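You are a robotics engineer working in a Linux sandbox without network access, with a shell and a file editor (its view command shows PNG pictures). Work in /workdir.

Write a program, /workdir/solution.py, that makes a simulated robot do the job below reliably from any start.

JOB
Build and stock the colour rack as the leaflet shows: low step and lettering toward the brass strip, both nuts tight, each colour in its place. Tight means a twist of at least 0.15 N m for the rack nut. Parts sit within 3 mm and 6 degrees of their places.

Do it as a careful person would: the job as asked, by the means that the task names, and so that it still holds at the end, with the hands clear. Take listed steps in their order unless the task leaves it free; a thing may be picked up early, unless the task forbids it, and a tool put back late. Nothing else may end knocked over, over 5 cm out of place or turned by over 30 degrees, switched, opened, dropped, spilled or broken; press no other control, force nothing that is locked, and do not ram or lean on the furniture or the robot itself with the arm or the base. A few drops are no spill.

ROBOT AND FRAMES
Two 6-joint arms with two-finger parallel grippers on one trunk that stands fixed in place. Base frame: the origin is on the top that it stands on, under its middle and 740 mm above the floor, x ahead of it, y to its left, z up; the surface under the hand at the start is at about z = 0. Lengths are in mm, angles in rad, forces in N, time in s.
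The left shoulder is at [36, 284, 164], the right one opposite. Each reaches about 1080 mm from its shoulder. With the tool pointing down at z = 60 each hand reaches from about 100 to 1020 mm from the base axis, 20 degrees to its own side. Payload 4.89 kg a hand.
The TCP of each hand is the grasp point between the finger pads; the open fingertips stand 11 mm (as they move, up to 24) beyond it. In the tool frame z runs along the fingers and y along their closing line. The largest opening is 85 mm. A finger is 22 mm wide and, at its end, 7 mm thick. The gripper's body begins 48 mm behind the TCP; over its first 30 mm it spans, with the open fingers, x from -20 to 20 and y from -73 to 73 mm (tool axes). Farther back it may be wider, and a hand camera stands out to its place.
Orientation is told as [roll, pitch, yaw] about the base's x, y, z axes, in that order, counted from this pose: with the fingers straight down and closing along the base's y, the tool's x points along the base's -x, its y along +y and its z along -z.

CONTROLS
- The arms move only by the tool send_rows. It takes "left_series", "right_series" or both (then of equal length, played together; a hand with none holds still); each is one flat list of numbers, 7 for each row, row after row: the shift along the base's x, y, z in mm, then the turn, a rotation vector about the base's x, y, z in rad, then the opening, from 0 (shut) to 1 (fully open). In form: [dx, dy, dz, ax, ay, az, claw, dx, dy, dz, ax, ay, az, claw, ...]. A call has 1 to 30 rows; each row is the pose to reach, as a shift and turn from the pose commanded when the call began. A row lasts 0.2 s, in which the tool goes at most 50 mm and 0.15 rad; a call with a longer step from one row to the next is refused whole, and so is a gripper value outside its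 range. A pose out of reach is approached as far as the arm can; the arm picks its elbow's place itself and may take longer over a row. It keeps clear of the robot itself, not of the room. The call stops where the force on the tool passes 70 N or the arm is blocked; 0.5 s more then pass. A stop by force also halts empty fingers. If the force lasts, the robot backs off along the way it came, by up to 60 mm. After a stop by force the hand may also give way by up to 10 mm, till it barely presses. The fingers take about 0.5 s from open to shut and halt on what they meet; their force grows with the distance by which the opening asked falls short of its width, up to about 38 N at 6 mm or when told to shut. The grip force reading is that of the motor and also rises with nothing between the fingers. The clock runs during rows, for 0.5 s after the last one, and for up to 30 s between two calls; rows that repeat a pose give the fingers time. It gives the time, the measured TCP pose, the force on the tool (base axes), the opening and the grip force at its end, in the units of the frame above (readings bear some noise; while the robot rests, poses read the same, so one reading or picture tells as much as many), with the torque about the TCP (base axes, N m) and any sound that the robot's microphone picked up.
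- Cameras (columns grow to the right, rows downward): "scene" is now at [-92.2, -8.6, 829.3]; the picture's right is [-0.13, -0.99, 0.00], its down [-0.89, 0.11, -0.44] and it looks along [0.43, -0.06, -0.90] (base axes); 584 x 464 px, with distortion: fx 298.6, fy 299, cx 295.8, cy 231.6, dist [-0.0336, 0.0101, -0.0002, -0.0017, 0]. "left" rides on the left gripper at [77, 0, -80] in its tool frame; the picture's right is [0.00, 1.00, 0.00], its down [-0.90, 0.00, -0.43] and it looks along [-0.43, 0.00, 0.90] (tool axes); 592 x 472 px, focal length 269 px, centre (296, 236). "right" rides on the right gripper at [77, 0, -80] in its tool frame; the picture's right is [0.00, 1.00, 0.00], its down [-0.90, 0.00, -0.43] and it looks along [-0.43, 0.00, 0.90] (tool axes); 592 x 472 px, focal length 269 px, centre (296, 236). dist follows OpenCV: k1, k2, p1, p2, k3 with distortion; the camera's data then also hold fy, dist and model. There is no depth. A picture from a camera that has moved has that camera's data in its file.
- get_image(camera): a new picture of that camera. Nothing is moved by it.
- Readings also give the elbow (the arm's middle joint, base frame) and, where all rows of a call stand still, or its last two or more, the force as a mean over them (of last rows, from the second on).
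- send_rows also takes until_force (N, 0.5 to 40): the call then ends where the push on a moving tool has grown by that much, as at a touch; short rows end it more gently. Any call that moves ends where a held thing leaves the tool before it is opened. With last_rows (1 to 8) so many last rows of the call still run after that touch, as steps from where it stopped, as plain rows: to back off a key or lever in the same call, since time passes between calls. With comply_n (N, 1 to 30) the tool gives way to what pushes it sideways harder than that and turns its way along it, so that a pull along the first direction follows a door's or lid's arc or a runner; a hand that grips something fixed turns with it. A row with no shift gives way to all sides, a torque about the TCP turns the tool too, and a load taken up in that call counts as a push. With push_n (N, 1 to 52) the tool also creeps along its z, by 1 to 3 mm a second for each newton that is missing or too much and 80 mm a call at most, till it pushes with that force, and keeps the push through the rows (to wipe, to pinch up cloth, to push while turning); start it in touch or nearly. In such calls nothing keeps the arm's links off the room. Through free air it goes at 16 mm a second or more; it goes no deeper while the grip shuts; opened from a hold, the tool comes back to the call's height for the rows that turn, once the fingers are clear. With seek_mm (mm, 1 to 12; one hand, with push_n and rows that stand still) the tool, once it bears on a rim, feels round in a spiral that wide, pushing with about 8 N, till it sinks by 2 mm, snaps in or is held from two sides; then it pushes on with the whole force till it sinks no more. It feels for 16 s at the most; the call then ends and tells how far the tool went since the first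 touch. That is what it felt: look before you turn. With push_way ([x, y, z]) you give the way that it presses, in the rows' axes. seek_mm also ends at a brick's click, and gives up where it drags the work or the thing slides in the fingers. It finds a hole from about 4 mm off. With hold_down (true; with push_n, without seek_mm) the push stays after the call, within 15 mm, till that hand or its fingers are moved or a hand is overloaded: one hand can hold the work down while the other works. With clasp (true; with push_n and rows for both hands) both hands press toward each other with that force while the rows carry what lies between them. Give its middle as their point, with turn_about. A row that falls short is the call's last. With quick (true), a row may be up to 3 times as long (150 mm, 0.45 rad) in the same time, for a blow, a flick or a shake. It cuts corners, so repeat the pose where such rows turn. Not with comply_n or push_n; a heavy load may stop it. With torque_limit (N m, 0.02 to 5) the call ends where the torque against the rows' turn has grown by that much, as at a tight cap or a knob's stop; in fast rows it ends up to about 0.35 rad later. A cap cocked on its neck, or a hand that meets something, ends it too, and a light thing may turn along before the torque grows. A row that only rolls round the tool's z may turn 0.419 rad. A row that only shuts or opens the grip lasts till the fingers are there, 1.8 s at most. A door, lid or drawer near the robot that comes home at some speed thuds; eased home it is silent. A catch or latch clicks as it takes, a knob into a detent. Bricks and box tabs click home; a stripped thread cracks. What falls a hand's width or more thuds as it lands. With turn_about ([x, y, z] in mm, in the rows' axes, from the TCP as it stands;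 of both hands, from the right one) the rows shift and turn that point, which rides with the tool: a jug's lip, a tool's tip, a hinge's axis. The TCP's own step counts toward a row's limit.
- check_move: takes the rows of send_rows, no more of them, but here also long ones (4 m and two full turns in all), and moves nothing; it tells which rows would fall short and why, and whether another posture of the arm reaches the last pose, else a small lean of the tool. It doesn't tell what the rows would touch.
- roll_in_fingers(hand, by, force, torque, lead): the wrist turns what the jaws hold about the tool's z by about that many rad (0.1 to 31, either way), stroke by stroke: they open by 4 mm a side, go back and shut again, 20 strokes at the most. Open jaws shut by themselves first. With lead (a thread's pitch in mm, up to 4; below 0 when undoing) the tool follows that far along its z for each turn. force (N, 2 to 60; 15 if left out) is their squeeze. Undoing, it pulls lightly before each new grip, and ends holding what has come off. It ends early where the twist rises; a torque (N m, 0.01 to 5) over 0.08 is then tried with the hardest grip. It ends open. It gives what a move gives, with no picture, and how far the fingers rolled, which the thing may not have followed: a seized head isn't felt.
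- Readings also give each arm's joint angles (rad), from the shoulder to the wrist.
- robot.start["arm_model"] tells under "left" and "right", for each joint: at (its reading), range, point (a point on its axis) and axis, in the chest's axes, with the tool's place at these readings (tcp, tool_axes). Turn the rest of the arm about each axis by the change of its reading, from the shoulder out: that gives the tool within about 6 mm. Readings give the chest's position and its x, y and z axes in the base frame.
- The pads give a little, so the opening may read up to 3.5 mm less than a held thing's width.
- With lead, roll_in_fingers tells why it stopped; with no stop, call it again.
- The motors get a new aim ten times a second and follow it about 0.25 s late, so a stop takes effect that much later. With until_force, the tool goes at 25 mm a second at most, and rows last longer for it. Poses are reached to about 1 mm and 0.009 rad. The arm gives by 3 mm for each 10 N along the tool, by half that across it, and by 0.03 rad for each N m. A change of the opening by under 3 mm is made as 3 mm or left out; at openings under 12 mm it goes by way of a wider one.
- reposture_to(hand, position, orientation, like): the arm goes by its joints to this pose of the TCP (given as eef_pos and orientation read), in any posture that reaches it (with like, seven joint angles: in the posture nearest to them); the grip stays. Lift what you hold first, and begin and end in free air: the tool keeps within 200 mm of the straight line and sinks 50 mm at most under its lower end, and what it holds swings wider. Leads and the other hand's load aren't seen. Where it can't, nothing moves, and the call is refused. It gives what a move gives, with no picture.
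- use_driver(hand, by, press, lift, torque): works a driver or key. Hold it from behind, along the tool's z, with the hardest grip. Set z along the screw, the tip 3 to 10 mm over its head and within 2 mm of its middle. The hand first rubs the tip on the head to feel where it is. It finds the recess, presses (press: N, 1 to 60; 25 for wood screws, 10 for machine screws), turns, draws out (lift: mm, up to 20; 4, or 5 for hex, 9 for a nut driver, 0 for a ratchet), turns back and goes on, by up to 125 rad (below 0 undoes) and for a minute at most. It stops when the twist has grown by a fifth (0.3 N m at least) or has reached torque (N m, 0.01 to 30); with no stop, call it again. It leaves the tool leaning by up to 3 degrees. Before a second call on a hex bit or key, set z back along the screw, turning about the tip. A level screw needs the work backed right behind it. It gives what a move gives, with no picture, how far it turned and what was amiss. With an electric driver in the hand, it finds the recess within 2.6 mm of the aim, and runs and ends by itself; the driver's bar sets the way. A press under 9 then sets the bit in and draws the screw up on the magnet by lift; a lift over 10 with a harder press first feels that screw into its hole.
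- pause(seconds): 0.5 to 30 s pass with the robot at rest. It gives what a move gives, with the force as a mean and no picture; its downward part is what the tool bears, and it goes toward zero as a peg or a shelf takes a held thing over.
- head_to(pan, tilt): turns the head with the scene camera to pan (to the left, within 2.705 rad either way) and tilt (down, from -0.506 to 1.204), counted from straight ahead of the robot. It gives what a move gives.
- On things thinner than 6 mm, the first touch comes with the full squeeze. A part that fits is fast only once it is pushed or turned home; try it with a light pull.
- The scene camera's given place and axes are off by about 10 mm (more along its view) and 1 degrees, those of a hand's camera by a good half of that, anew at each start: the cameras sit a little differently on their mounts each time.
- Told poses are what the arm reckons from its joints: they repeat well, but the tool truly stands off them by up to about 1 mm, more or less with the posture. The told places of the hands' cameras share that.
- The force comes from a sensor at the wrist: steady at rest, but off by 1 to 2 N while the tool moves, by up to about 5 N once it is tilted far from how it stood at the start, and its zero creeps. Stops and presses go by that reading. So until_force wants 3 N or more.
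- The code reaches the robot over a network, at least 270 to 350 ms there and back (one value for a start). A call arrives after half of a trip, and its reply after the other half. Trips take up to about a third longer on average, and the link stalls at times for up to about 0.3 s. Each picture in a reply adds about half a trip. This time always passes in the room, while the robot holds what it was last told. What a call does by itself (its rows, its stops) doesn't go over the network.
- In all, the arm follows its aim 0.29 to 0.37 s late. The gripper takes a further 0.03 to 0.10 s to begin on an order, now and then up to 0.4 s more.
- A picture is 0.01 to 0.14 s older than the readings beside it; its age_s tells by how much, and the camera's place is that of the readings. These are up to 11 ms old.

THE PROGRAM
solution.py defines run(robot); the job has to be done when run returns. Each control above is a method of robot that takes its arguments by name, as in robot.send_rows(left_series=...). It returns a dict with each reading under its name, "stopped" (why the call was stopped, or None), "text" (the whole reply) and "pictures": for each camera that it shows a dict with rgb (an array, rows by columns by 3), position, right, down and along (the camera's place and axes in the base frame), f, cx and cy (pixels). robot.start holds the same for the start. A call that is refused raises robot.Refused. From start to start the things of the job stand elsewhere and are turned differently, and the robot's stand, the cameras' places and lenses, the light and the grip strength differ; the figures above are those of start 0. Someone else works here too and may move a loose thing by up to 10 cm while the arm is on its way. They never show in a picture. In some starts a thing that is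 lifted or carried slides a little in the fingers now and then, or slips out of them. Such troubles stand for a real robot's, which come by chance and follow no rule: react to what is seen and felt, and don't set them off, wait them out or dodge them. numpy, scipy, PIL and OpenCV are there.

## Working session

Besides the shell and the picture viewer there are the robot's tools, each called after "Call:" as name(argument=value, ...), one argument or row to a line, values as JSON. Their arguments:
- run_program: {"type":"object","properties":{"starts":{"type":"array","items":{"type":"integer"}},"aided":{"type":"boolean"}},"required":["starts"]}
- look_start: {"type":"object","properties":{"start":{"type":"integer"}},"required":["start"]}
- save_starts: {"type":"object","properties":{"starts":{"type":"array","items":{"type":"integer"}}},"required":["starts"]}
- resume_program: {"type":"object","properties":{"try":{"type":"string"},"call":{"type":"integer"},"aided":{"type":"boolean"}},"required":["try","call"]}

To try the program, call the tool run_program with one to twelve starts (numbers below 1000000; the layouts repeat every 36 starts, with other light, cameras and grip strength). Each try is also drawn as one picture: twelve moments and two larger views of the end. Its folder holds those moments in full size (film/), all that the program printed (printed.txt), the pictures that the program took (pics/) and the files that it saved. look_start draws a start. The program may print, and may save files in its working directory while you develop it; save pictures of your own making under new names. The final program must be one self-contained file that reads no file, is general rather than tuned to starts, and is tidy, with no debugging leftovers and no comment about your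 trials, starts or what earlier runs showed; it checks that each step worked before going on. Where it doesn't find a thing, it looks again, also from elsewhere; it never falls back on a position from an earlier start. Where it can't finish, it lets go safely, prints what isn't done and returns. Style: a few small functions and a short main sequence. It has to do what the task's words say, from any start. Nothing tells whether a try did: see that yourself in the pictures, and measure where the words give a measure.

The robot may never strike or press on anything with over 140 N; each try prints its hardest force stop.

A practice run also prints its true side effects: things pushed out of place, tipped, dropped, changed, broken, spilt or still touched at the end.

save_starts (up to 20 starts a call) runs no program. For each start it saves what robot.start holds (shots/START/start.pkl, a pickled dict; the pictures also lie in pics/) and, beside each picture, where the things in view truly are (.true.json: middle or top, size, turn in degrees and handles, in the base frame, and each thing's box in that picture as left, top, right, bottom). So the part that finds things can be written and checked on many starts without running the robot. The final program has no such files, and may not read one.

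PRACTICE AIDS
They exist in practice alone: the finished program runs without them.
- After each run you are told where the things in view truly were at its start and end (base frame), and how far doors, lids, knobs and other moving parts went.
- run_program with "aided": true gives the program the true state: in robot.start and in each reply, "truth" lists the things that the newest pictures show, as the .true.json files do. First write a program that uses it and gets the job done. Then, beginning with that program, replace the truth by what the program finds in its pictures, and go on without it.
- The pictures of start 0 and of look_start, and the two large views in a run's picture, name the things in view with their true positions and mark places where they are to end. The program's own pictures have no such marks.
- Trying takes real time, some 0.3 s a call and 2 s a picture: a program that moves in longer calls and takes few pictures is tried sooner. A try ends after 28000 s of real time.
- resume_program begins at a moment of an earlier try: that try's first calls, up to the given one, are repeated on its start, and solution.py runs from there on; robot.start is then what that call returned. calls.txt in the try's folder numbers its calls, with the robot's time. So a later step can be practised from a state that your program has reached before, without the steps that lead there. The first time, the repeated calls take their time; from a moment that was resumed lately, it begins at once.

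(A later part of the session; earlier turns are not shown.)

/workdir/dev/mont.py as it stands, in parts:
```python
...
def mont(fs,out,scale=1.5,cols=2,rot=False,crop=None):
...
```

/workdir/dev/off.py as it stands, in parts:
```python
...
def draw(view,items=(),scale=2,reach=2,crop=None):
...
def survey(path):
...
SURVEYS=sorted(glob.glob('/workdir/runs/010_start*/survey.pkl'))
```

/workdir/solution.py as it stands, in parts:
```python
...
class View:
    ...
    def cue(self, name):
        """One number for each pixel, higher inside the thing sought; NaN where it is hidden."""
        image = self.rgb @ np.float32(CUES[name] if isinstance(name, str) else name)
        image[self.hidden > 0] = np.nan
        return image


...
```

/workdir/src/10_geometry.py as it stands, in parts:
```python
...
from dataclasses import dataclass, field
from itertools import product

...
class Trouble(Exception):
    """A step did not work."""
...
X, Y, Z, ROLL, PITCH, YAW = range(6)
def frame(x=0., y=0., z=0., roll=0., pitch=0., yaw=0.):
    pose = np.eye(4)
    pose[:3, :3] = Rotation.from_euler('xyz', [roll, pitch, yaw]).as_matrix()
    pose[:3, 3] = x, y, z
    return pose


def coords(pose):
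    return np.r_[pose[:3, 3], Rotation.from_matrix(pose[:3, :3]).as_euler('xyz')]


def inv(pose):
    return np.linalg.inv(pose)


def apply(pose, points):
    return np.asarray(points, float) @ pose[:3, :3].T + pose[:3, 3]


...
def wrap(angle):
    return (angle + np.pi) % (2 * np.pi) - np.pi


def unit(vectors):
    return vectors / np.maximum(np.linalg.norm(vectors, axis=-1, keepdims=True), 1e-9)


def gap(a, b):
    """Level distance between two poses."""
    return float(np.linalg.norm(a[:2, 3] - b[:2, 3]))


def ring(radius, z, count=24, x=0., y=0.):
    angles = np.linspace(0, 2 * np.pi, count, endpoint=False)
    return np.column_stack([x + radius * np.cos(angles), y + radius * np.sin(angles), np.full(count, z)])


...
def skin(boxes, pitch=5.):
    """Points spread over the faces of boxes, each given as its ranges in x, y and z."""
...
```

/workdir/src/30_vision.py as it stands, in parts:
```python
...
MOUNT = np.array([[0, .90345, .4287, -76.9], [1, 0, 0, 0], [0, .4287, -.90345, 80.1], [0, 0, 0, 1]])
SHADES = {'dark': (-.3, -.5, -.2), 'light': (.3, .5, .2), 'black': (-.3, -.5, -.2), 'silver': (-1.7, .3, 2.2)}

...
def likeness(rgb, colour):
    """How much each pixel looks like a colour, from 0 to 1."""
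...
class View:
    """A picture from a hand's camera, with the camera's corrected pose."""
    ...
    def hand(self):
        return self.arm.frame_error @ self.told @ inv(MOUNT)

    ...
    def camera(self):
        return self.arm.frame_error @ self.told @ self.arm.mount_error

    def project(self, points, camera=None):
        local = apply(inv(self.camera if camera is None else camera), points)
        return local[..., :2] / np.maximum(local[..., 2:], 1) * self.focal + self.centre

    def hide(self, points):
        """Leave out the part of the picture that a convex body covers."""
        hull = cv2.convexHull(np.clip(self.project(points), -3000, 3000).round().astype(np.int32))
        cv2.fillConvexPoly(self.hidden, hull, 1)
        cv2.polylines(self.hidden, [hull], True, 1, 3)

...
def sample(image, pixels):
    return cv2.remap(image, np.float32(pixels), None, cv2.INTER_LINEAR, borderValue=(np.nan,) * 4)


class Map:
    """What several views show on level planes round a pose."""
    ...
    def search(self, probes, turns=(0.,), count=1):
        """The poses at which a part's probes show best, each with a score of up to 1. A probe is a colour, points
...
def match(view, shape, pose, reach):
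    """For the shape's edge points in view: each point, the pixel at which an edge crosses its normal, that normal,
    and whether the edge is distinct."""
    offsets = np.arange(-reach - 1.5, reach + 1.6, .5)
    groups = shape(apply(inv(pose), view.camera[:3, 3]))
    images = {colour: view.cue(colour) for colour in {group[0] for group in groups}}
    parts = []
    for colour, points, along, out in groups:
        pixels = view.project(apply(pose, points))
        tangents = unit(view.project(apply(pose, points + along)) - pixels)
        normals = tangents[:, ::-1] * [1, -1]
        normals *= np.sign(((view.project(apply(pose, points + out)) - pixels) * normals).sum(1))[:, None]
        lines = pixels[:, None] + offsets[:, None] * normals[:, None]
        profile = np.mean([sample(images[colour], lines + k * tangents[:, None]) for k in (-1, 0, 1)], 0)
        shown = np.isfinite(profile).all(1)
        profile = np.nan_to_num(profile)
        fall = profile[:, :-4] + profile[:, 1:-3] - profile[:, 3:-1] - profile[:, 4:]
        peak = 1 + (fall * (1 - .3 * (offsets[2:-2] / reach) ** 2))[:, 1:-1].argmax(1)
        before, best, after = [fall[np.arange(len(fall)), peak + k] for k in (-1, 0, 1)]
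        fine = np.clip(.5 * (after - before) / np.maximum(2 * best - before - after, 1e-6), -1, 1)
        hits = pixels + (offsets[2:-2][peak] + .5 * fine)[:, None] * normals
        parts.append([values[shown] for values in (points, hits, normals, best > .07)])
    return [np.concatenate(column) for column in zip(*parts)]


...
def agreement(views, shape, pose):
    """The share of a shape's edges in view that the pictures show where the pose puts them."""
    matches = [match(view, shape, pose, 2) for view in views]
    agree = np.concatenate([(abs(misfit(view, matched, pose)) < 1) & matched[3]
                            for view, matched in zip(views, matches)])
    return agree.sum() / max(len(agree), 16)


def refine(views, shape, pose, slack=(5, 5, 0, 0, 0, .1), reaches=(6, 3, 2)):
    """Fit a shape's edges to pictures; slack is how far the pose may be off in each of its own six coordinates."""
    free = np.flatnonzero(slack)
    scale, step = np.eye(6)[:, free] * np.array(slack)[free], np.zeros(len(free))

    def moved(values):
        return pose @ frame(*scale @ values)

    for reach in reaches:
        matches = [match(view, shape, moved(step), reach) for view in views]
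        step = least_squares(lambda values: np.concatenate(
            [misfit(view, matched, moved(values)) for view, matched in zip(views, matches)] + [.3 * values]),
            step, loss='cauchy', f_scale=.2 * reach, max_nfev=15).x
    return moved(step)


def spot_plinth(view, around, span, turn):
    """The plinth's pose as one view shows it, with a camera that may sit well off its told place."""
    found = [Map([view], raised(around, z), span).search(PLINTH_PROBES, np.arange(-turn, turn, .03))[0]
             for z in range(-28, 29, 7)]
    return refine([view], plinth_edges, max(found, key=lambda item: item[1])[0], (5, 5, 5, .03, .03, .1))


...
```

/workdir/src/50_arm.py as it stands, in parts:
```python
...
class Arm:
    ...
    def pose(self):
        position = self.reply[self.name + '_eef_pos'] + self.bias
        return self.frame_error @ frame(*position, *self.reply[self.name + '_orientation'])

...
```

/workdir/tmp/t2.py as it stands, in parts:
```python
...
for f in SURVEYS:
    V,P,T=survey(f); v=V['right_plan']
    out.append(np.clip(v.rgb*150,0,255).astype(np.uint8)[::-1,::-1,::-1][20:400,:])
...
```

View /workdir/tmp/m.png

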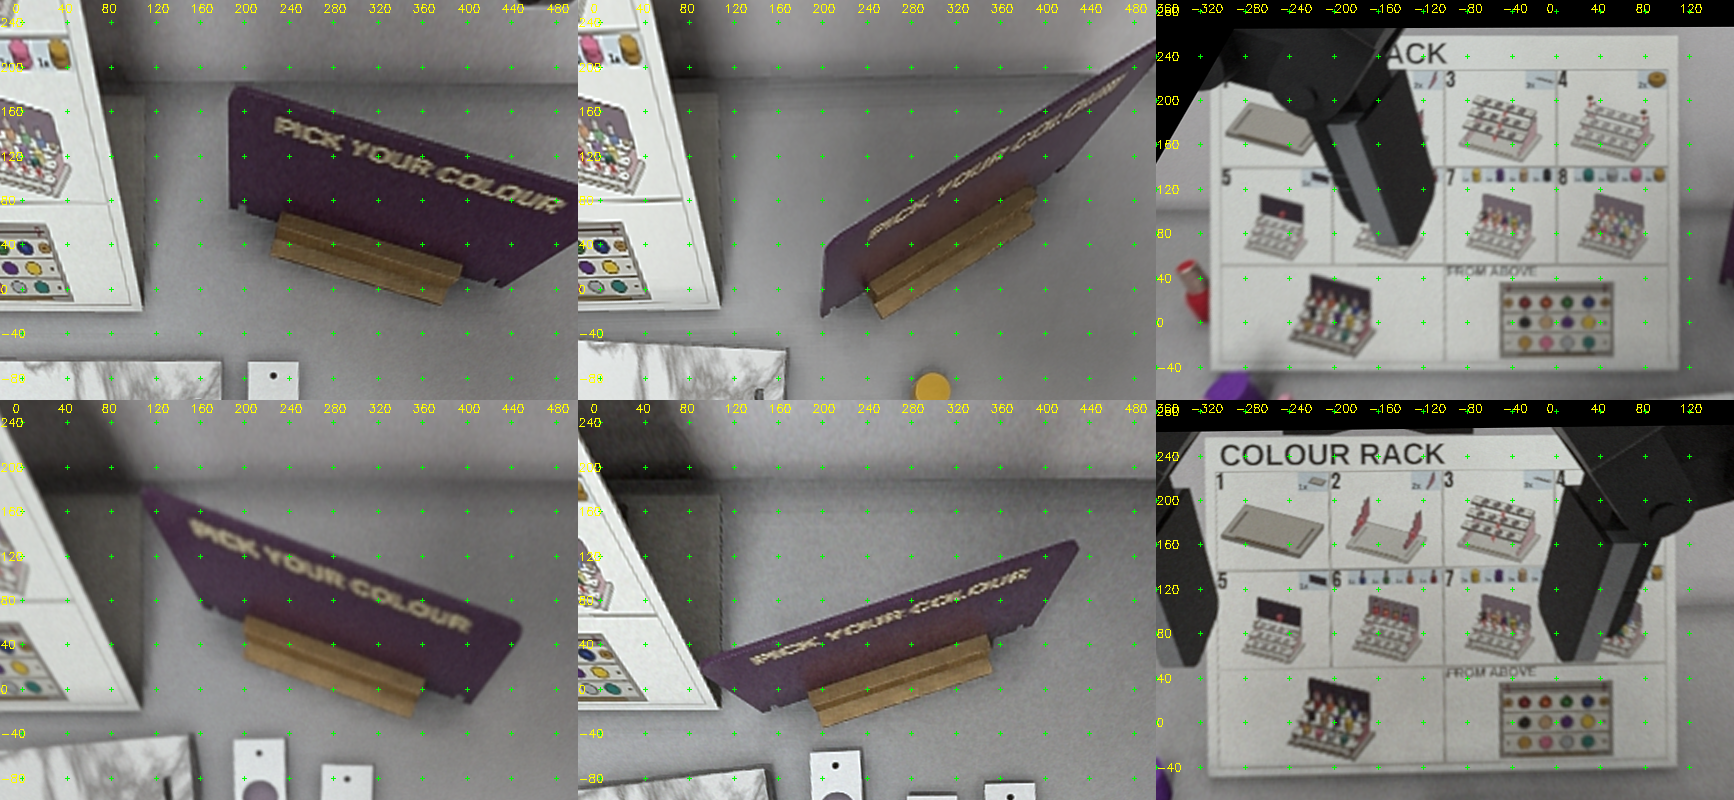

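```bash
cd /workdir
cat > src/20_parts.py <<'E'
# ---------------------------------------------------------------- shapes
# A shape gives, for an eye in its frame, groups of edge samples: a colour, the points, the way along the edge and
# the way out of the coloured area.

def edge(colour, start, end, out, pitch=5.):
    start, end = np.array(start, float), np.array(end, float)
    count = max(3, int(np.linalg.norm(end - start) / pitch))
    points = np.linspace(start, end, count + 2)[1:-1]
    return colour, points, np.tile(unit(end - start), (count, 1)), np.tile(out, (count, 1))


def rectangle(colour, xs, ys, z, pitch=6.):
    return ([edge(colour, (xs[0], y, z), (xs[1], y, z), (0, way, 0), pitch) for y, way in zip(ys, (-1, 1))]
            + [edge(colour, (x, ys[0], z), (x, ys[1], z), (way, 0, 0), pitch) for x, way in zip(xs, (-1, 1))])


def circle(colour, radius, z, x=0., count=24):
    out = ring(1, 0, count)
    return colour, ring(radius, z, count, x), np.cross((0, 0, 1), out), out


def plate(colour, profile, half, eye):
    """The silhouette of an upright plate whose profile runs clockwise in x and z."""
    points = np.insert(np.array(profile, float), 1, 0, axis=1)
    outs = np.cross(unit(np.diff(points, axis=0)), (0, 1, 0))
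    facing = ((eye - points[:-1]) * outs).sum(1) > 0
    groups = []
    for start, end, out, rim in zip(points, points[1:], outs, facing):
        for way in np.array([(0, -1, 0), (0, 1, 0)]):
            face = eye @ way > half
            if face != rim:
                groups.append(edge(colour, start + half * way, end + half * way, out if face else way))
    for k in np.flatnonzero(facing[:-1] != facing[1:]):
        if np.cross(outs[k], outs[k + 1])[1] > 0:
            groups.append(edge(colour, points[k + 1] - (0, half, 0), points[k + 1] + (0, half, 0), outs[k] + outs[k + 1]))
    return groups


def drum(colour, radius, height, eye, lid=True):
    """The silhouette of an upright cylinder."""
    facing = ring(1, 0, 48) @ eye > radius
    rims = [(circle(colour, radius, 0, count=48), facing & (eye[2] > 0))]
    if lid or not facing.any():
        rims.append((circle(colour, radius, height, count=48), ~facing))
    groups = [(colour, *(values[shown] for values in rim[1:])) for rim, shown in rims if shown.any()]
    if facing.any():
        for way in (-1, 1):
            angle = np.arctan2(eye[1], eye[0]) + way * np.arccos(radius / np.hypot(*eye[:2]))
            out = np.array([np.cos(angle), np.sin(angle), 0])
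            groups.append(edge(colour, radius * out, radius * out + (0, 0, height), out, 3.))
    return groups


def moved_edges(groups, pose):
    return [(colour, apply(pose, points), along @ pose[:3, :3].T, out @ pose[:3, :3].T)
            for colour, points, along, out in groups]


def edge_probes(groups, offset=3., stride=2):
    """Pairs of points just inside and just outside edges."""
    return [(colour, (points - offset * out)[::stride], (points + offset * out)[::stride])
            for colour, points, _, out in groups]


def plate_probes(colour, spots, beyond):
    """Pairs of points in a plate and in the air, beside it and beyond its profile."""
    inner = np.insert(np.array(spots, float), 1, 0, axis=1)
    return [(colour, inner, inner + shift) for shift in ((0, 14, 8), (0, -14, 8))] + [
        (colour, inner, np.insert(np.array(beyond, float), 1, 0, axis=1))]


def drum_probes(colour, radius, height):
    """Pairs of points in a cylinder and in the air round and above it."""
    return [(colour, ring(radius - 5, z, 8), ring(radius + 6, z, 8)) for z in (4, height - 4)] + [
        (colour, ring(5, height - 4, 8), ring(9, height + 12, 8))]


# ---------------------------------------------------------------- the parts

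COLOURS = {'red': (356, .72), 'orange': (20, .78), 'green': (124, .56), 'blue': (226, .65),
           'black': (0, 0), 'beige': (31, .35), 'purple': (273, .66), 'yellow': (50, .83),
           'gold': (43, .72), 'pink': (333, .42), 'silver': (215, .09), 'teal': (180, .8),
           'brass': (42, .78), 'rose': (350, .38), 'plum': (302, .32)}
SIDE_Y, POCKETS = 114., (75., 25., -25., -75.)
STEPS = (-52.5, 36.), (-5.5, 64.), (41.5, 92.)
SIDE_PROFILE = [(-80, 18), (-80, 36), (-33, 36), (-33, 64), (14, 64), (14, 92), (61, 92), (61, 103), (68, 103),
                (68, 92), (73.2, 92), (73.2, 103), (80, 103), (80, 18)]
BOARD_PROFILE = [(-126, 0), (-126, 116), (-124.4, 122), (-120, 126.4), (-114, 128), (114, 128), (120, 126.4),
                 (124.4, 122), (126, 116), (126, 0)]


@dataclass
class Kind:
    """What is known of a kind of part. Its frame has z up and y along the line on which the fingers close."""
    name: str
    shape: Callable
    probes: list
    boxes: list
    turns: Sequence = (0.,)     # the yaws at which it may lie and look different
    rest: float = 0.            # the height of its frame before it is picked up
    grip: Sequence = (0., 0.)   # the x and z of the fingertips
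    width: float = 0.           # between the pads
    entry: float = 5.           # how far above its place it first meets the rack

    @property
    def top(self):
        return max(box[2][1] for box in self.boxes)


def plinth_edges(eye):
    slots = [group for y in (-SIDE_Y, SIDE_Y) for group in rectangle('dark', (-64.8, 56.8), (y - 3.8, y + 3.8), 18)]
    return slots + rectangle('brass', (-87, -79), (-90, 90), 18, 9.)


def pocket_edges(eye):
    return [circle('dark', 15.8, 11, x) for x in POCKETS]


def shelf_edges(eye):
    holes = [circle('dark', 3.3, 11, x, 8) for x in (-SIDE_Y, SIDE_Y)]
    return pocket_edges(eye) + holes + rectangle('light', (-126, 126), (-22, 22), 11, 12.)


def container(colour, name, height, tips):
    return Kind(f'{colour} {name}', lambda eye: drum(colour, 15, height, eye), drum_probes(colour, 15, height),
                [((-15, 15), (-15, 15), (0, height))], grip=(0, tips), width=30)


def bottle(colour):
    return Kind(f'{colour} bottle', lambda eye: drum(colour, 15, 24, eye, lid=False) + [circle(colour, 7, 68)],
                drum_probes(colour, 15, 28), [((-15, 15), (-15, 15), (0, 35)), ((-9, 9), (-9, 9), (35, 68))],
                grip=(0, 42), width=17.5)


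PLINTH = Kind('plinth', plinth_edges, edge_probes(plinth_edges(None)), [((-90, 90), (-135, 135), (0, 18))],
              np.arange(-.5, .5, .03))
SIDE = Kind('side', lambda eye: plate('rose', SIDE_PROFILE, 3, eye),
            plate_probes('rose', [(-74, 30), (-45, 30), (-27, 58), (2, 58), (20, 86), (48, 86), (75, 86), (75, 58)],
                         [(-88, 30), (-45, 44), (-41, 58), (2, 72), (6, 86), (48, 102), (88, 86), (88, 58)]),
            [((-80, -33), (-3, 3), (6, 45)), ((-33, 14), (-3, 3), (6, 73)), ((14, 80), (-3, 3), (6, 103)),
             ((35, 40), (-3, 3), (103, 117))], np.arange(-np.pi, np.pi, .06), grip=(22, 56), width=6, entry=12)
SHELF = Kind('shelf', shelf_edges, edge_probes(pocket_edges(None), 4.), [((-126, 126), (-22, 22), (0, 11))],
             np.arange(-np.pi / 2, np.pi / 2, .05), grip=(0, 1.8), width=44, entry=9)
BOARD = Kind('back board', lambda eye: plate('plum', BOARD_PROFILE, 2, eye),
             plate_probes('plum', [(x, z) for z in (40, 80) for x in (-119, 119)] + [(x, 121) for x in range(-100, 101, 40)],
                          [(x, z) for z in (40, 80) for x in (-135, 135)] + [(x, 138) for x in range(-100, 101, 40)]),
             [((-126, 126), (-2, 2), (0, 128))], np.arange(-np.pi, 0, .04), rest=5, grip=(0, 94), width=4, entry=18)
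NUT = Kind('nut', lambda eye: drum('brass', 11.4, 11, eye), drum_probes('brass', 11.4, 11),
           [((-11.5, 11.5), (-11.5, 11.5), (0, 11))], grip=(0, 1.8), width=23, entry=14)
ROWS = [{colour: container(colour, 'pot', 26, 9) for colour in ('gold', 'pink', 'silver', 'teal')},
        {colour: container(colour, 'jar', 42, 18) for colour in ('black', 'beige', 'purple', 'yellow')},
        {colour: bottle(colour) for colour in ('red', 'orange', 'green', 'blue')}]

# The discs of the leaflet's plan, by row and from left to right, in a frame on the table under the plan's middle.
DISCS = np.array([[(9. * row, 19.1 * column, 42.4 + 15.4 * row) for column in (1.5, .5, -.5, -1.5)]
                  for row in (-1, 0, 1)])
BACKDROP = [((-24 + 15 * k, 140), (-112, 314), (26 * k, 26 * k + 26)) for k in range(11)] + [
    ((183, 190), (-800, 800), (0, 600))]
MAST = [((-45, 48), (-45, 45), (0, 90)), ((-110, 88), (-35, 35), (80, 135)), ((-110, 25), (-25, 25), (135, 700))]


def tip_depth(opening):
    """How far the fingertips stand beyond the TCP."""
    return np.sqrt(57.15 ** 2 - (opening / 2 - 5.4) ** 2) - 32.4


def hand_boxes(opening):
    """Pads, finger links, palm, camera and body of a hand."""
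    pad, tip = opening / 2, -tip_depth(opening)
    finger = [((-11, 11), (pad, pad + 7.5), (tip, tip + 6)), ((-11, 11), (pad, pad + 13.5), (tip + 6, tip + 40)),
              ((-16, 16), (pad, pad + 33), (tip + 40, 50)), ((-20, 20), (0, max(67, pad + 33)), (50, 95))]
    mirrored = [(xs, (-ys[1], -ys[0]), zs) for xs, ys, zs in finger]
    return finger + mirrored + [((-99, 55), (-18, 18), (82, 125)), ((-48, 48), (-48, 48), (98, 300))]


def finger_edges(eye):
    return [group for y in (-43.1, 43.1) for group in (edge('dark', (-8, y, -11), (8, y, -11), (0, 0, -1), 2.),
                                                       edge('dark', (11.2, y, -7), (11.2, y, 24), (1, 0, 0), 3.))]


E
sed -i 's/^from itertools import product/from itertools import product\nfrom typing import Callable, Sequence/; /cKDTree/d' src/10_geometry.py
sed -i 's/search(PLINTH_PROBES/search(PLINTH.probes/' src/30_vision.py
cat > tmp/t.py <<'E'
exec(open('/workdir/dev/off.py').read())
out=[]
for f in SURVEYS:
    V,P,T=survey(f); t=time.time(); W=[v for k,v in V.items() if k[-2]=='s' or k in('right_E','right_c0','right_c4','left_c0','left_c4')]
    M=Map(W,frame(310,-150),(370,720),4.); line_=''
    for kind,n,name in [(SIDE,2,'stepped side'),(SHELF,3,'rack shelf'),(BOARD,1,'back board'),(NUT,2,'nut')]+[(k,1,k.name) for r in ROWS for k in r.values()]:
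        M.around=frame(310,-150,kind.rest)
        found=M.search(kind.probes,kind.turns,n+1)
        tr=[th for k,ths in T.items() if all(w in k for w in name.split()) for th in ths]
        line_+=' | '+kind.name.split()[0]+' '+' '.join('%.2f'%s+('(%d)'%min(np.hypot(*(q[:2,3]-th['centre'][:2])) for th in tr) if tr and i<n else '' if i>=n else '(%d,%d)'%(q[0,3],q[1,3])) for i,(q,s) in enumerate(found))
    print(f[-17:-11],'%.0fs'%(time.time()-t),line_)
E
python3 tmp/t.py
```

```text
start1 3s  | side 0.59(1) 0.54(2) 0.33 | shelf 1.00(0) 1.00(3) 0.98(1) 0.81 | back 0.67(4) 0.45 | nut 0.60(196,-94) 0.59(140,238) 0.36 | gold 0.54(126) 0.49 | pink 0.56(6) 0.29 | silver 0.58(7) 0.46 | teal 0.57(6) 0.10 | black 0.70(3) 0.48 | beige 0.64(1) 0.49 | purple 0.42(2) 0.11 | yellow 0.59(5) 0.27 | red 0.40(3) 0.12 | orange 0.59(4) 0.14 | green 0.46(156,90) 0.08 | blue 0.56(360,278) 0.07
start3 3s  | side 0.57(2) 0.56(4) 0.32 | shelf 1.00(1) 1.00(1) 0.99(1) 0.81 | back 0.40(2) 0.28 | nut 0.57(392,278) 0.52(468,122) 0.44 | gold 0.65(5) 0.46 | pink 0.65(5) 0.16 | silver 0.56(6) 0.24 | teal 0.58(5) 0.09 | black 0.63(5) 0.46 | beige 0.53(5) 0.39 | purple 0.67(6) 0.11 | yellow 0.45(3) 0.36 | red 0.55(3) 0.16 | orange 0.52(152,106) 0.14 | green 0.30(372,210) 0.06 | blue 0.58(464,170) 0.10
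start4 3s  | side 0.54(1) 0.50(2) 0.31 | shelf 1.00(2) 0.99(1) 0.98(1) 0.81 | back 0.20(19) 0.16 | nut 0.69(336,306) 0.68(284,130) 0.42 | gold 0.68(4) 0.55 | pink 0.62(5) 0.10 | silver 0.63(5) 0.44 | teal 0.48(3) 0.08 | black 0.56(1) 0.48 | beige 0.48(4) 0.34 | purple 0.57(1) 0.12 | yellow 0.57(3) 0.33 | red 0.54(1) 0.14 | orange 0.52(1) 0.15 | green 0.57(328,178) 0.06 | blue 0.41(436,130) 0.09
start5 3s  | side 0.55(3) 0.55(3) 0.28 | shelf 1.00(0) 1.00(1) 1.00(2) 0.81 | back 0.62(3) 0.42 | nut 0.72(268,270) 0.53(432,258) 0.41 | gold 0.58(3) 0.53 | pink 0.61(3) 0.25 | silver 0.59(6) 0.28 | teal 0.64(2) 0.07 | black 0.69(3) 0.49 | beige 0.49(760) 0.44 | purple 0.63(4) 0.10 | yellow 0.59(2) 0.33 | red 0.32(6) 0.16 | orange 0.59(1) 0.13 | green 0.40(2) 0.05 | blue 0.55(116,86) 0.10
start6 3s  | side 0.56(2) 0.48(2) 0.33 | shelf 1.00(2) 1.00(1) 1.00(1) 0.82 | back 0.50(2) 0.37 | nut 0.78(460,154) 0.57(136,58) 0.40 | gold 0.65(4) 0.47 | pink 0.64(3) 0.27 | silver 0.59(6) 0.32 | teal 0.57(4) 0.08 | black 0.59(3) 0.48 | beige 0.46(826) 0.45 | purple 0.67(5) 0.10 | yellow 0.67(5) 0.31 | red 0.48(2) 0.12 | orange 0.50(356,338) 0.12 | green 0.41(260,342) 0.10 | blue 0.33(332,262) 0.07
start8 3s  | side 0.60(4) 0.52(2) 0.33 | shelf 1.00(2) 1.00(1) 1.00(1) 0.81 | back 0.36(5) 0.30 | nut 0.73(492,22) 0.64(216,46) 0.37 | gold 0.64(3) 0.45 | pink 0.51(3) 0.39 | silver 0.53(2) 0.23 | teal 0.48(4) 0.07 | black 0.48(741) 0.46 | beige 0.49(869) 0.49 | purple 0.68(2) 0.13 | yellow 0.55(4) 0.40 | red 0.58(3) 0.12 | orange 0.52(3) 0.12 | green 0.50(4) 0.07 | blue 0.32(3) 0.07
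```

```bash
cd /workdir && cat > tmp/t.py <<'E'
exec(open('/workdir/dev/off.py').read())
out=[]
def near_views(W,pose,kind,n=4):
    c=apply(pose,(0,0,kind.top/2)); ok=[]
    for v in W:
        px=v.project(c[None]); 
        if np.isfinite(sample(np.where(v.hidden,np.nan,1).astype(np.float32),px[None]))[0,0] and (inv(v.camera)@np.r_[c,1])[2]>0: ok.append(v)
    return sorted(ok,key=lambda v:np.linalg.norm(v.camera[:3,3]-c))[:n]
for f in SURVEYS:
    V,P,T=survey(f); t=time.time(); W=[v for k,v in V.items()]
    M=Map(W,frame(300,-150),(350,690),4.); line_=''
    for kind,n,name in [(SIDE,2,'stepped side'),(SHELF,3,'rack shelf'),(BOARD,1,'back board'),(NUT,2,'nut')]+[(k,1,k.name) for r in ROWS for k in r.values() if k.name.split()[0] in 'gold silver black beige yellow pink']:
        M.around=frame(300,-150,kind.rest)
        found=[]
        for q,s in M.search(kind.probes,kind.turns,n+4):
            U=near_views(W,q,kind)
            if not U: continue
            q=refine(U,kind.shape,q,(5,5,0,.03*(kind is BOARD),0,.1*(len(kind.turns)>1)),(5,2)); found.append((q,s,agreement(U,kind.shape,q)))
        found.sort(key=lambda x:-x[1]*x[2]); found=found[:n+1]
        tr=[th for k,ths in T.items() if all(w in k for w in name.split()) for th in ths]
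        line_+=' | '+kind.name.split()[0]+' '+' '.join('%d/%d'%(100*s,100*a)+('(%d)'%min(np.hypot(*(q[:2,3]-th['centre'][:2])) for th in tr) if tr and i<n else '(%d,%d)'%(q[0,3],q[1,3]) if s*a>.25 and i>=n else '') for i,(q,s,a) in enumerate(found))
    print(f[-17:-11],'%.0fs'%(time.time()-t),line_)
    if f[-12] in '48':
        for k in('right_plan','right_c1'): v=V[k]; out.append(np.uint8(255*np.nan_to_num(v.cue('plum',True)))[::-1,::-1,None].repeat(3,2))
mont(out,'tmp/m.png',.6,4)
E
python3 tmp/t.py
```

```text
start1 6s  | side 62/78(1) 53/68(1) 34/29 | shelf 100/99(1) 100/97(1) 100/89(1) 80/68(417,-366) | back 55/68(2) 32/29 | nut 58/61 60/57 31/36 | gold 49/57(3) 43/55 | pink 55/64(2) 18/9 | silver 56/54(1) 41/26 | black 71/90(2) 34/22 | beige 68/80(1) 47/26 | yellow 60/80(2) 26/46
start3 5s  | side 61/81(2) 57/72(1) 31/34 | shelf 99/97(0) 96/98(0) 100/91(0) 78/76(313,-462) | back 39/74(1) 24/32 | nut 58/36 54/29 39/28 | gold 65/62(0) 34/56 | pink 65/77(1) 21/10 | silver 53/28(2) 24/53 | black 62/73(0) 31/26 | beige 54/75(0) 37/29 | yellow 45/87(0) 35/31
start4 5s  | side 56/84(1) 48/78(0) 33/43 | shelf 98/99(0) 100/84(1) 97/72(0) 79/65(368,-360) | back 26/70(1) 15/61 | nut 72/51 65/54 43/35 | gold 69/59(1) 36/54 | pink 62/80(0) 13/24 | silver 61/62(0) 41/29 | black 54/88(1) 33/31 | beige 46/85(0) 33/30 | yellow 56/82(1) 30/42
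start5 5s  | side 61/80(0) 53/78(0) 29/40 | shelf 100/100(0) 99/99(0) 95/99(0) 80/88(334,-260) | back 51/75(3) 31/68 | nut 72/62 38/40 41/30 | gold 58/66(0) 39/50 | pink 59/68(0) 19/8 | silver 61/55(0) 24/16 | black 65/79(1) 31/40 | beige 42/88(0) 45/28 | yellow 57/77(0) 33/47
start6 5s  | side 55/76(1) 49/69(1) 33/37 | shelf 100/100(0) 100/99(0) 100/97(0) 78/90(274,-260) | back 55/79(3) 33/27 | nut 77/58 60/69 38/40 | gold 67/61(3) 38/61 | pink 62/91(2) 24/0 | silver 59/30(3) 31/24 | black 59/75(1) 33/31 | beige 44/77(0) 41/24 | yellow 68/70(1) 30/47
start8 5s  | side 65/79(1) 53/72(0) 32/39 | shelf 100/100(0) 100/98(0) 97/99(1) 79/75(294,-463) | back 40/70(3) 26/53 | nut 64/56 60/46 38/31 | gold 64/57(0) 39/40 | pink 49/73(0) 35/3 | silver 51/50(0) 21/31 | black 52/83(0) 34/28 | beige 48/80(0) 48/24 | yellow 56/66(0) 39/40
```

View /workdir/tmp/m.png

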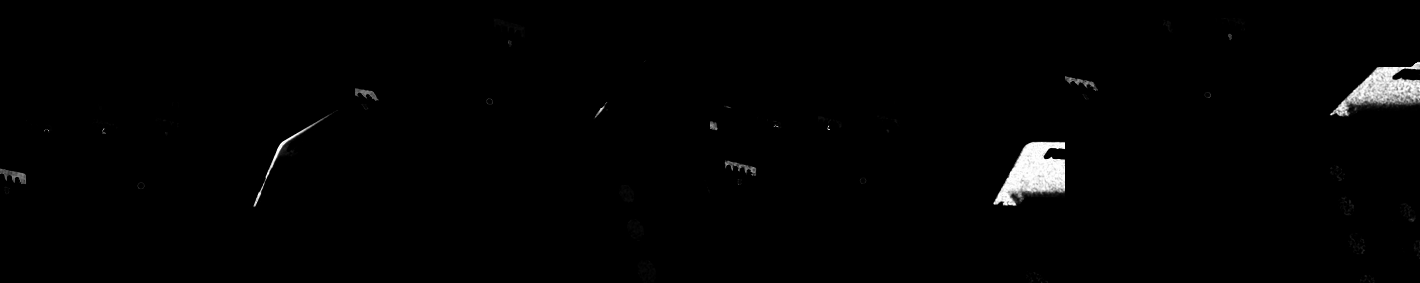

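```bash
cd /workdir && sed -i "s/'plum': (302, .32)/'plum': (303, .24)/" src/20_parts.py && sed -i 's/\[.3 \* values\]/[values]/' src/30_vision.py && cat >> src/10_geometry.py <<'E'
def clearance(boxes, pose, points):
    """The least distance of points from boxes that stand at a pose."""
    local = apply(inv(pose), points)
    ranges = np.array(boxes, float)
    local = local[((local > ranges[:, :, 0].min(0) - 40) & (local < ranges[:, :, 1].max(0) + 40)).all(1)]
    outside = np.maximum(np.maximum(ranges[:, None, :, 0] - local, local - ranges[:, None, :, 1]), 0)
    return float(np.sqrt((outside ** 2).sum(2).min(initial=40 ** 2)))


def hidden_by(box, eye, points, margin=1.):
    """Which points a box hides from an eye."""
    ends = (np.array(box).T + [[-margin], [margin]] - eye)[:, None] / (points - eye + 1e-9)
    enter, leave = ends.min(0).max(1), ends.max(0).min(1)
    return (enter < np.minimum(leave, 1)) & (leave > 0)


def line(start, goal, stride=42.):
    """Poses along a straight line."""
    turn = Rotation.from_matrix(start[:3, :3].T @ goal[:3, :3]).as_rotvec()
    shift = goal[:3, 3] - start[:3, 3]
    count = int(max(np.linalg.norm(shift) / stride, np.linalg.norm(turn) / .13)) + 1
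    poses = [frame(*shift * k / count) @ start for k in range(1, count + 1)]
    for k, pose in enumerate(poses, 1):
        pose[:3, :3] = start[:3, :3] @ Rotation.from_rotvec(turn * k / count).as_matrix()
    return poses


def level(pose, z=0.):
    return frame(*pose[:2, 3], z, yaw=heading(pose))


def heading(pose):
    return float(np.arctan2(pose[1, 0], pose[0, 0]))


E
cat > src/50_arm.py <<'E'
# ---------------------------------------------------------------- moving

WRIST_HEIGHT, WRIST_OFFSET = 242., 134.
FOOT = np.vstack([ring(76, z) for z in range(0, 240, 15)])
SHOULDER = skin([((-62, 62), (0, 205), (100, 230))], 15.)


class Arm:
    """One arm with its hand and camera. `pose` is where the hand is, `aim` where it was last told to be."""

    def __init__(self, robot, name):
        self.robot, self.name, self.side = robot, name, 1 if name == 'left' else -1
        self.base = np.add(robot.start['arm_model'][name]['point'][0], robot.start['chest position'])[:2]
        self.mount_error, self.frame_error, self.bias = np.eye(4), np.eye(4), np.zeros(3)
        self.reply, self.claw = robot.start, 1.
        self.aim = self.pose
        self.load = self.grip = None

    @property
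    def pose(self):
        position = self.reply[self.name + '_eef_pos'] + self.bias
        return self.frame_error @ frame(*position, *self.reply[self.name + '_orientation'])

    @property
    def opening(self):
        return self.reply[self.name + '_opening']

    @property
    def parking(self):
        return self.from_polar(self.side * 2.5, 380, 560, 0, 0, self.side * 2.)

    def look(self):
        view = View(self.robot.get_image(camera=self.name)['pictures'][self.name], self)
        offset = view.hand[:3, 3] - self.pose[:3, 3]
        self.bias += inv(self.frame_error)[:3, :3] @ offset
        self.aim = frame(*offset) @ self.aim
        return view

    def series(self, poses):
        rows, turn = [], np.zeros(3)
        for pose in poses:
            short = Rotation.from_matrix(pose[:3, :3] @ self.aim[:3, :3].T).as_rotvec()
            turn = min((short, short - 2 * np.pi * unit(short)), key=lambda way: np.linalg.norm(way - turn))
            rows += [*(pose[:3, 3] - self.aim[:3, 3]), *turn, self.claw]
        return {self.name + '_series': [float(value) for value in rows]}

    def can(self, poses):
        """Whether the arm reaches all these poses in turn without meeting the robot."""
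        poses = poses[::-(len(poses) // 30 + 1)][::-1]
        try:
            return 'every row is in reach' in self.robot.check_move(**self.series(poses))['text']
        except self.robot.Refused:
            return False

    def send(self, poses, **options):
        """Run through closely spaced poses. Gives the reason if the robot stopped early."""
        for first in range(0, len(poses), 30):
            part = poses[first:first + 30]
            self.reply = self.robot.send_rows(**self.series(part), **options)
            error = coords(inv(part[-1]) @ self.pose)
            on_course = abs(error[:3]).max() < 1.5 and abs(error[3:]).max() < .015 and not self.reply['stopped']
            self.aim = part[-1] @ frame(*error / 2) if on_course else self.pose
            if self.reply['stopped']:
                return self.reply['stopped']

    def follow(self, poses, **options):
        """Run through poses in free air."""
        stopped = self.send(poses + poses[-1:], **options)
        if stopped or np.linalg.norm(self.pose[:3, 3] - poses[-1][:3, 3]) > 5:
            raise Trouble(f'the {self.name} hand did not arrive: {stopped or "out of reach"}')

    def go(self, goal, stride=42., **options):
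        self.follow(line(self.aim, goal, stride), **options)

    def set_opening(self, width):
        self.claw = float(np.clip(width / 85, 0, 1))
        self.send([self.aim])

    def polar(self, pose):
        """The wrist's bearing, distance and height from the arm's foot, then the hand's roll, pitch and yaw, the
        yaw counted so that it lies within the last joint's range."""
        x, y, z = apply(pose, (0, 0, WRIST_HEIGHT)) - np.r_[self.base, 0]
        bearing, distance, (roll, pitch, yaw) = np.arctan2(y, x), np.hypot(x, y), coords(pose)[3:]
        facing = self.facing(bearing, distance)
        return np.array([bearing, distance, z, roll, pitch, facing + wrap(yaw - facing)])

    def facing(self, bearing, distance):
        """The way that the shoulder turns the arm."""
        return bearing + self.side * np.arcsin(min(1, WRIST_OFFSET / distance))

    def from_polar(self, bearing, distance, z, roll, pitch, yaw):
        x, y = self.base + distance * np.array([np.cos(bearing), np.sin(bearing)])
        return frame(x, y, z, roll, pitch, yaw) @ frame(z=-WRIST_HEIGHT)

    def shoulder(self, pose):
        """Points on the shoulder while the hand is at a pose."""
        return apply(frame(*self.base, yaw=self.facing(*self.polar(pose)[:2])), SHOULDER * (1, -self.side, 1))

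    def strain(self, pose):
        """How awkward a pose is for the arm, from 0 (easy) on; over 1 it is out of reach."""
        bearing, distance, *_, yaw = self.polar(pose)
        return max(0, (330 - distance) / 125, (distance - 720) / 180, abs(yaw - self.facing(bearing, distance)) - 2)

    def arc(self, start, goal, stride=42.):
        """Poses from one to another, nearly straight but keeping away from the arm's own foot."""
        a, b = self.polar(start), self.polar(goal)
        ends = [end[1] * np.exp(1j * end[0]) for end in (a, b)]
        for count in range(int(max(abs(b[YAW] - a[YAW]) / .14, gap(start, goal) / stride)) + 1, 300):
            steps = np.linspace(a, b, count + 1)
            steps[:, 1] = np.maximum(abs(np.linspace(*ends, count + 1)), min(a[1], b[1], 380))
            poses = [self.from_polar(*step) for step in steps]
            if all(np.linalg.norm(q[:3, 3] - p[:3, 3]) <= stride and np.trace(p[:3, :3].T @ q[:3, :3]) > 2.982
                   for p, q in zip(poses, poses[1:])):
                return poses[1:]

    def detours(self, start, goal):
        """Ways between two poses: the direct one first, then some that turn the hand farther from the foot."""
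        yield self.arc(start, goal)
        a, b = self.polar(start), self.polar(goal)
        for distance in (450, 560):
            stops = [start] + [self.from_polar(end[0], distance, *end[2:]) for end in (a, b) if end[1] < distance]
            if len(stops) > 1:
                yield [pose for p, q in zip(stops, stops[1:] + [goal]) for pose in self.arc(p, q)]


def sight(target, yaw, tilt, distance):
    """The hand's pose from which its camera sees a point in the free part of its picture, along a ray that
    heads toward yaw and is tilted from the vertical."""
    ray = frame(*target, pitch=-tilt, yaw=yaw)
    return ray @ frame(z=distance, pitch=.16) @ frame(*-MOUNT[:3, 3])


E
cat > src/40_world.py <<'E'
# ---------------------------------------------------------------- what stands where

TABLE, TABLE_SPAN = frame(300, -150), (350, 690)


@dataclass(eq=False)
class Part:
    kind: Kind
    place: np.ndarray = None    # its pose in the finished rack
    supports: Sequence = ()     # the parts that it then rests on
    pose: np.ndarray = None     # where it was last seen
    installed: bool = False


class World:
    """The parts, in the leaflet's order, and the fixed things round them."""

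    def __init__(self):
        self.plinth = Part(PLINTH, np.eye(4), installed=True)
        self.sides = [Part(SIDE, frame(4, y), [self.plinth]) for y in (SIDE_Y, -SIDE_Y)]
        self.shelves = [Part(SHELF, frame(x, 0, z, yaw=np.pi / 2), self.sides) for x, z in STEPS]
        self.nuts = [Part(NUT, frame(STEPS[2][0], side.place[1, 3], 103), [side]) for side in self.sides]
        self.board = Part(BOARD, frame(74.6, 0, 73, yaw=-np.pi / 2), self.sides)
        self.stock = []
        self.fixed = skin(MAST, 10.)

    @property
    def parts(self):
        return self.sides + self.shelves + self.nuts + [self.board] + self.stock

    @property
    def known(self):
        return [part for part in [self.plinth] + self.parts if part.pose is not None]

    @property
    def rack(self):
        return [part for part in self.known if part.installed]

    def obstacles(self, but=None):
        return np.vstack([self.fixed] + [apply(part.pose, part.kind.points) for part in self.known if part is not but])

    def target(self, part):
        """The pose in which a part sits on its supports as they now stand."""
        nominal = self.plinth.pose @ part.place
        contacts = np.array([part.place[:3, 3]] * len(part.supports))
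        if len(contacts) == 2:
            contacts[:, 1] = SIDE_Y, -SIDE_Y
        shifts = np.array([apply(inv(self.plinth.pose) @ support.pose @ inv(support.place), point) - point
                           for support, point in zip(part.supports, contacts)])
        turn = (shifts[-1, 0] - shifts[0, 0]) / (2 * SIDE_Y)
        return frame(*self.plinth.pose[:3, :2] @ shifts.mean(0)[:2]) @ nominal @ frame(yaw=turn)

    def shape(self, parts, about):
        """The edges of several parts in one frame, without those that other parts hide."""
        poses = {part: inv(about) @ part.pose for part in self.known if gap(part.pose, about) < 350}

        def edges(eye):
            groups = []
            for part in parts:
                own = moved_edges(part.kind.shape(apply(inv(poses[part]), eye)), poses[part])
                points = np.vstack([group[1] for group in own])
                hidden = np.zeros(len(points), bool)
                for other, pose in poses.items():
                    for box in other.kind.boxes if other is not part else ():
                        hidden |= hidden_by(box, apply(inv(pose), eye), apply(inv(pose), points))
                shown = np.split(~hidden, np.cumsum([len(group[1]) for group in own]))
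                groups += [(group[0], *(values[keep] for values in group[1:]))
                           for group, keep in zip(own, shown) if keep.any()]
            return groups
        return edges

    def fit(self, views, parts, slack, about=None, reaches=(6, 3, 2)):
        """Move parts as one until their edges match the pictures. Gives the share of edges that then agree."""
        about = parts[0].pose if about is None else about
        shape = self.shape(parts, about)
        fitted = refine(views, shape, about, slack, reaches)
        for part in parts:
            part.pose = fitted @ inv(about) @ part.pose
        return agreement(views, shape, fitted)

    def fit_rack(self, views):
        """Fit the rack as it stands so far. Gives the share of its edges that agree."""
        flatten = level(self.plinth.pose) @ inv(self.plinth.pose)
        for part in self.rack:
            part.pose = flatten @ part.pose
        before = self.plinth.pose
        agree = self.fit(views, [part for part in self.rack if not part.kind.round], (3, 3, 1, .003, .003, .02))
        for part in self.rack:
            if part.kind.round:
                part.pose = self.plinth.pose @ inv(before) @ part.pose
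        return agree

    def fit_loose(self, views, part, reaches=(6, 3, 2)):
        """Fit a part that stands on the table or in its stand."""
        slack = (5, 5, 0, .03 * (part.kind is BOARD), 0, .1 * (not part.kind.round))
        return self.fit(views, [part], slack, reaches=reaches)

    def find(self, views, part, around=TABLE, span=TABLE_SPAN, least=.12):
        """Search pictures for a loose part, anywhere but where the others are. Gives whether it was found."""
        kind, last, found = part.kind, part.pose, []
        others = [other for other in self.known if other is not part and other.kind is not PLINTH]
        for pose, score in Map(views, frame(*around[:2, 3], kind.rest), span, 4.).search(kind.probes, kind.turns, 8):
            middle = apply(pose, [(0, 0, kind.top / 2)])
            near = sorted((view for view in views if view.shows(middle)), key=lambda view: view.distance(middle))
            if near and score > least and all(clearance(o.kind.boxes, o.pose, middle) > 9 for o in others):
                part.pose = pose
                found.append((score * self.fit_loose(near[:4], part, (5, 2)), part.pose))
        score, pose = max(found, key=lambda item: item[0], default=(0, None))
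        part.pose = pose if score > least else last
        return score > least

    def read_leaflet(self, views):
        """Find the leaflet behind the plinth and read from its plan which colour goes where."""
        probes = [('ink', DISCS.reshape(-1, 3), DISCS.reshape(-1, 3) + (0, way * 9.55, 0)) for way in (-1, 1)]
        (leaflet, _), = Map(views, self.plinth.pose @ frame(160), (70, 150), 2.).search(probes, np.arange(-.3, .31, .1))
        leaflet = refine(views, plan_edges, leaflet, (3, 3, 0, 0, 0, .1), (4, 2))
        if agreement(views, plan_edges, leaflet) < .5:
            return False
        self.fixed = np.vstack([self.fixed, apply(leaflet, skin(BACKDROP, 14.))])
        for shelf, kinds, discs in reversed(list(zip(self.shelves, ROWS, DISCS))):
            spots = apply(leaflet, discs[:, None] + apply(LEAN, ring(4.2, 0, 12)))
            rgb = np.nanmedian(np.hstack([sample(view.rgb, view.project(spots)) for view in views]), 1)
            fits = np.array([likeness(rgb[None], colour)[0] for colour in kinds])
            for kind, column in zip(kinds.values(), linear_sum_assignment(-fits)[1]):
                self.stock.append(Part(kind, shelf.place @ frame(POCKETS[column], 0, 6, yaw=-np.pi / 2), [shelf]))
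        return True


E
python3 - <<'E'
s=open('src/20_parts.py').read()
s=s.replace('''    @property
    def top(self):
        return max(box[2][1] for box in self.boxes)
''','''    def __post_init__(self):
        self.round, self.top = len(self.turns) == 1, self.boxes[-1][2][1]
        self.points = skin(self.boxes) if not self.round else np.vstack(
            [ring(xs[1], z, 16) for xs, _, zs in self.boxes for z in np.linspace(*zs, 8)])
''').replace("@dataclass\nclass Kind","@dataclass(eq=False)\nclass Kind")
s=s.replace('BACKDROP = [',"LEAN = frame(pitch=-np.pi / 3)\nBACKDROP = [")
s=s.replace('def tip_depth','''def plan_edges(eye):
    return [group for disc in DISCS.reshape(-1, 3) for group in moved_edges([circle('ink', 6, 0, count=10)],
                                                                            frame(*disc) @ LEAN)]


def tip_depth''')
open('src/20_parts.py','w').write(s)
s=open('src/30_vision.py').read()
s=s.replace("""'light': (.3, .5, .2), ""","""'light': (.3, .5, .2), 'ink': (-.1, -.5, -.4), """)
s=s.replace('''    def hide(self, points):''','''    def shows(self, points):
        return (sample(np.float32(self.hidden), self.project(points)[None]) == 0).all()

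    def distance(self, points):
        return np.linalg.norm(points - self.camera[:3, 3])

    def hide(self, points):''')
s=s.replace("    parts = []\n    for colour, points, along, out in groups:","    parts = [[np.zeros((0, 3)), np.zeros((0, 2)), np.zeros((0, 2)), np.zeros(0, bool)]]\n    for colour, points, along, out in groups:")
open('src/30_vision.py','w').write(s)
E
cat > tmp/t.py <<'E'
exec(open('/workdir/dev/off.py').read())
out=[]
for f in SURVEYS:
    V,P,T=survey(f); t=time.time(); W=list(V.values()); w=World(); w.plinth.pose=P
    U=[V['right_plan'],V['left_plan'],V['right_c2']]
    _a=agreement; L=[]
    def agreement(v,s,p):
        r=_a(v,s,p)
        if s is plan_edges: L.append(p); print('plan',coords(inv(P)@p)[[0,1,5]],round(r,2),end=' ')
        return r
    ok=w.read_leaflet(U); agreement=_a
    print(ok,[(p.kind.name.split()[0],int(round(p.place[1,3]))) for p in w.stock][::3])
    out.append(draw(U[0],[(plan_edges,L[0])],4,crop=14))
    line_=''
    for p in sorted(w.parts,key=lambda p:p.kind is NUT):
        ok=w.find(W,p); name={'side':'stepped side'}.get(p.kind.name,p.kind.name)
        tr=[th for k,ths in T.items() if all(x in k for x in name.split()) for th in ths]
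        line_+=' %s:%s'%(name.split()[0][:4],'MISS' if not ok else '%.0f'%min(np.hypot(*(p.pose[:2,3]-th['centre'][:2])) for th in tr) if tr else '(%d,%d)'%tuple(p.pose[:2,3]))
    print(f[-17:-11],'%.0fs'%(time.time()-t),line_)
mont(out,'tmp/m.png',.8,3)
E
python3 tmp/t.py
```

```text
plan [158.751  44.397  -0.004] 1.0 True [('red', 75), ('blue', -75), ('purple', -25), ('pink', 25)]
start1 11s  step:2 step:1 shel:1 shel:1 shel:2 back:2 red:1 oran:1 gree:(159,91) blue:(363,279) blac:2 beig:1 purp:1 yell:2 gold:3 pink:2 silv:2 teal:1 nut:(193,-93) nut:(141,232)
plan [156.374  21.041  -0.018] 1.0 True [('red', 75), ('blue', -75), ('purple', -25), ('pink', 25)]
start3 10s  step:2 step:1 shel:1 shel:0 shel:1 back:2 red:3 oran:(147,109) gree:(374,207) blue:(463,173) blac:1 beig:1 purp:2 yell:0 gold:1 pink:1 silv:2 teal:0 nut:(466,124) nut:(391,276)
plan [141.845  36.001   0.064] 1.0 True [('red', 75), ('blue', -75), ('purple', -25), ('pink', 25)]
start4 10s  step:1 step:1 shel:0 shel:1 shel:0 back:2 red:2 oran:2 gree:(331,179) blue:(436,127) blac:1 beig:0 purp:0 yell:1 gold:2 pink:1 silv:0 teal:1 nut:(281,126) nut:(336,304)
plan [149.767  16.007  -0.082] 1.0 True [('red', 75), ('blue', -75), ('purple', -25), ('pink', 25)]
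start5 10s  step:1 step:0 shel:1 shel:0 shel:1 back:3 red:1 oran:0 gree:1 blue:(115,86) blac:1 beig:1 purp:2 yell:0 gold:1 pink:1 silv:1 teal:2 nut:(266,266) nut:(428,257)
plan [183.256   8.775  -0.116] 1.0 True [('red', 75), ('blue', -75), ('purple', -25), ('pink', 25)]
start6 10s  step:2 step:2 shel:0 shel:1 shel:0 back:3 red:1 oran:(354,334) gree:(258,343) blue:(334,264) blac:1 beig:1 purp:2 yell:2 gold:3 pink:2 silv:4 teal:2 nut:(457,155) nut:(136,58)
plan [153.798  22.428   0.056] 0.98 True [('red', 75), ('blue', -75), ('purple', -25), ('pink', 25)]
start8 10s  step:1 step:1 shel:0 shel:1 shel:1 back:3 red:1 oran:1 gree:2 blue:3 blac:0 beig:1 purp:1 yell:1 gold:0 pink:1 silv:1 teal:1 nut:(490,25) nut:(216,42)
```

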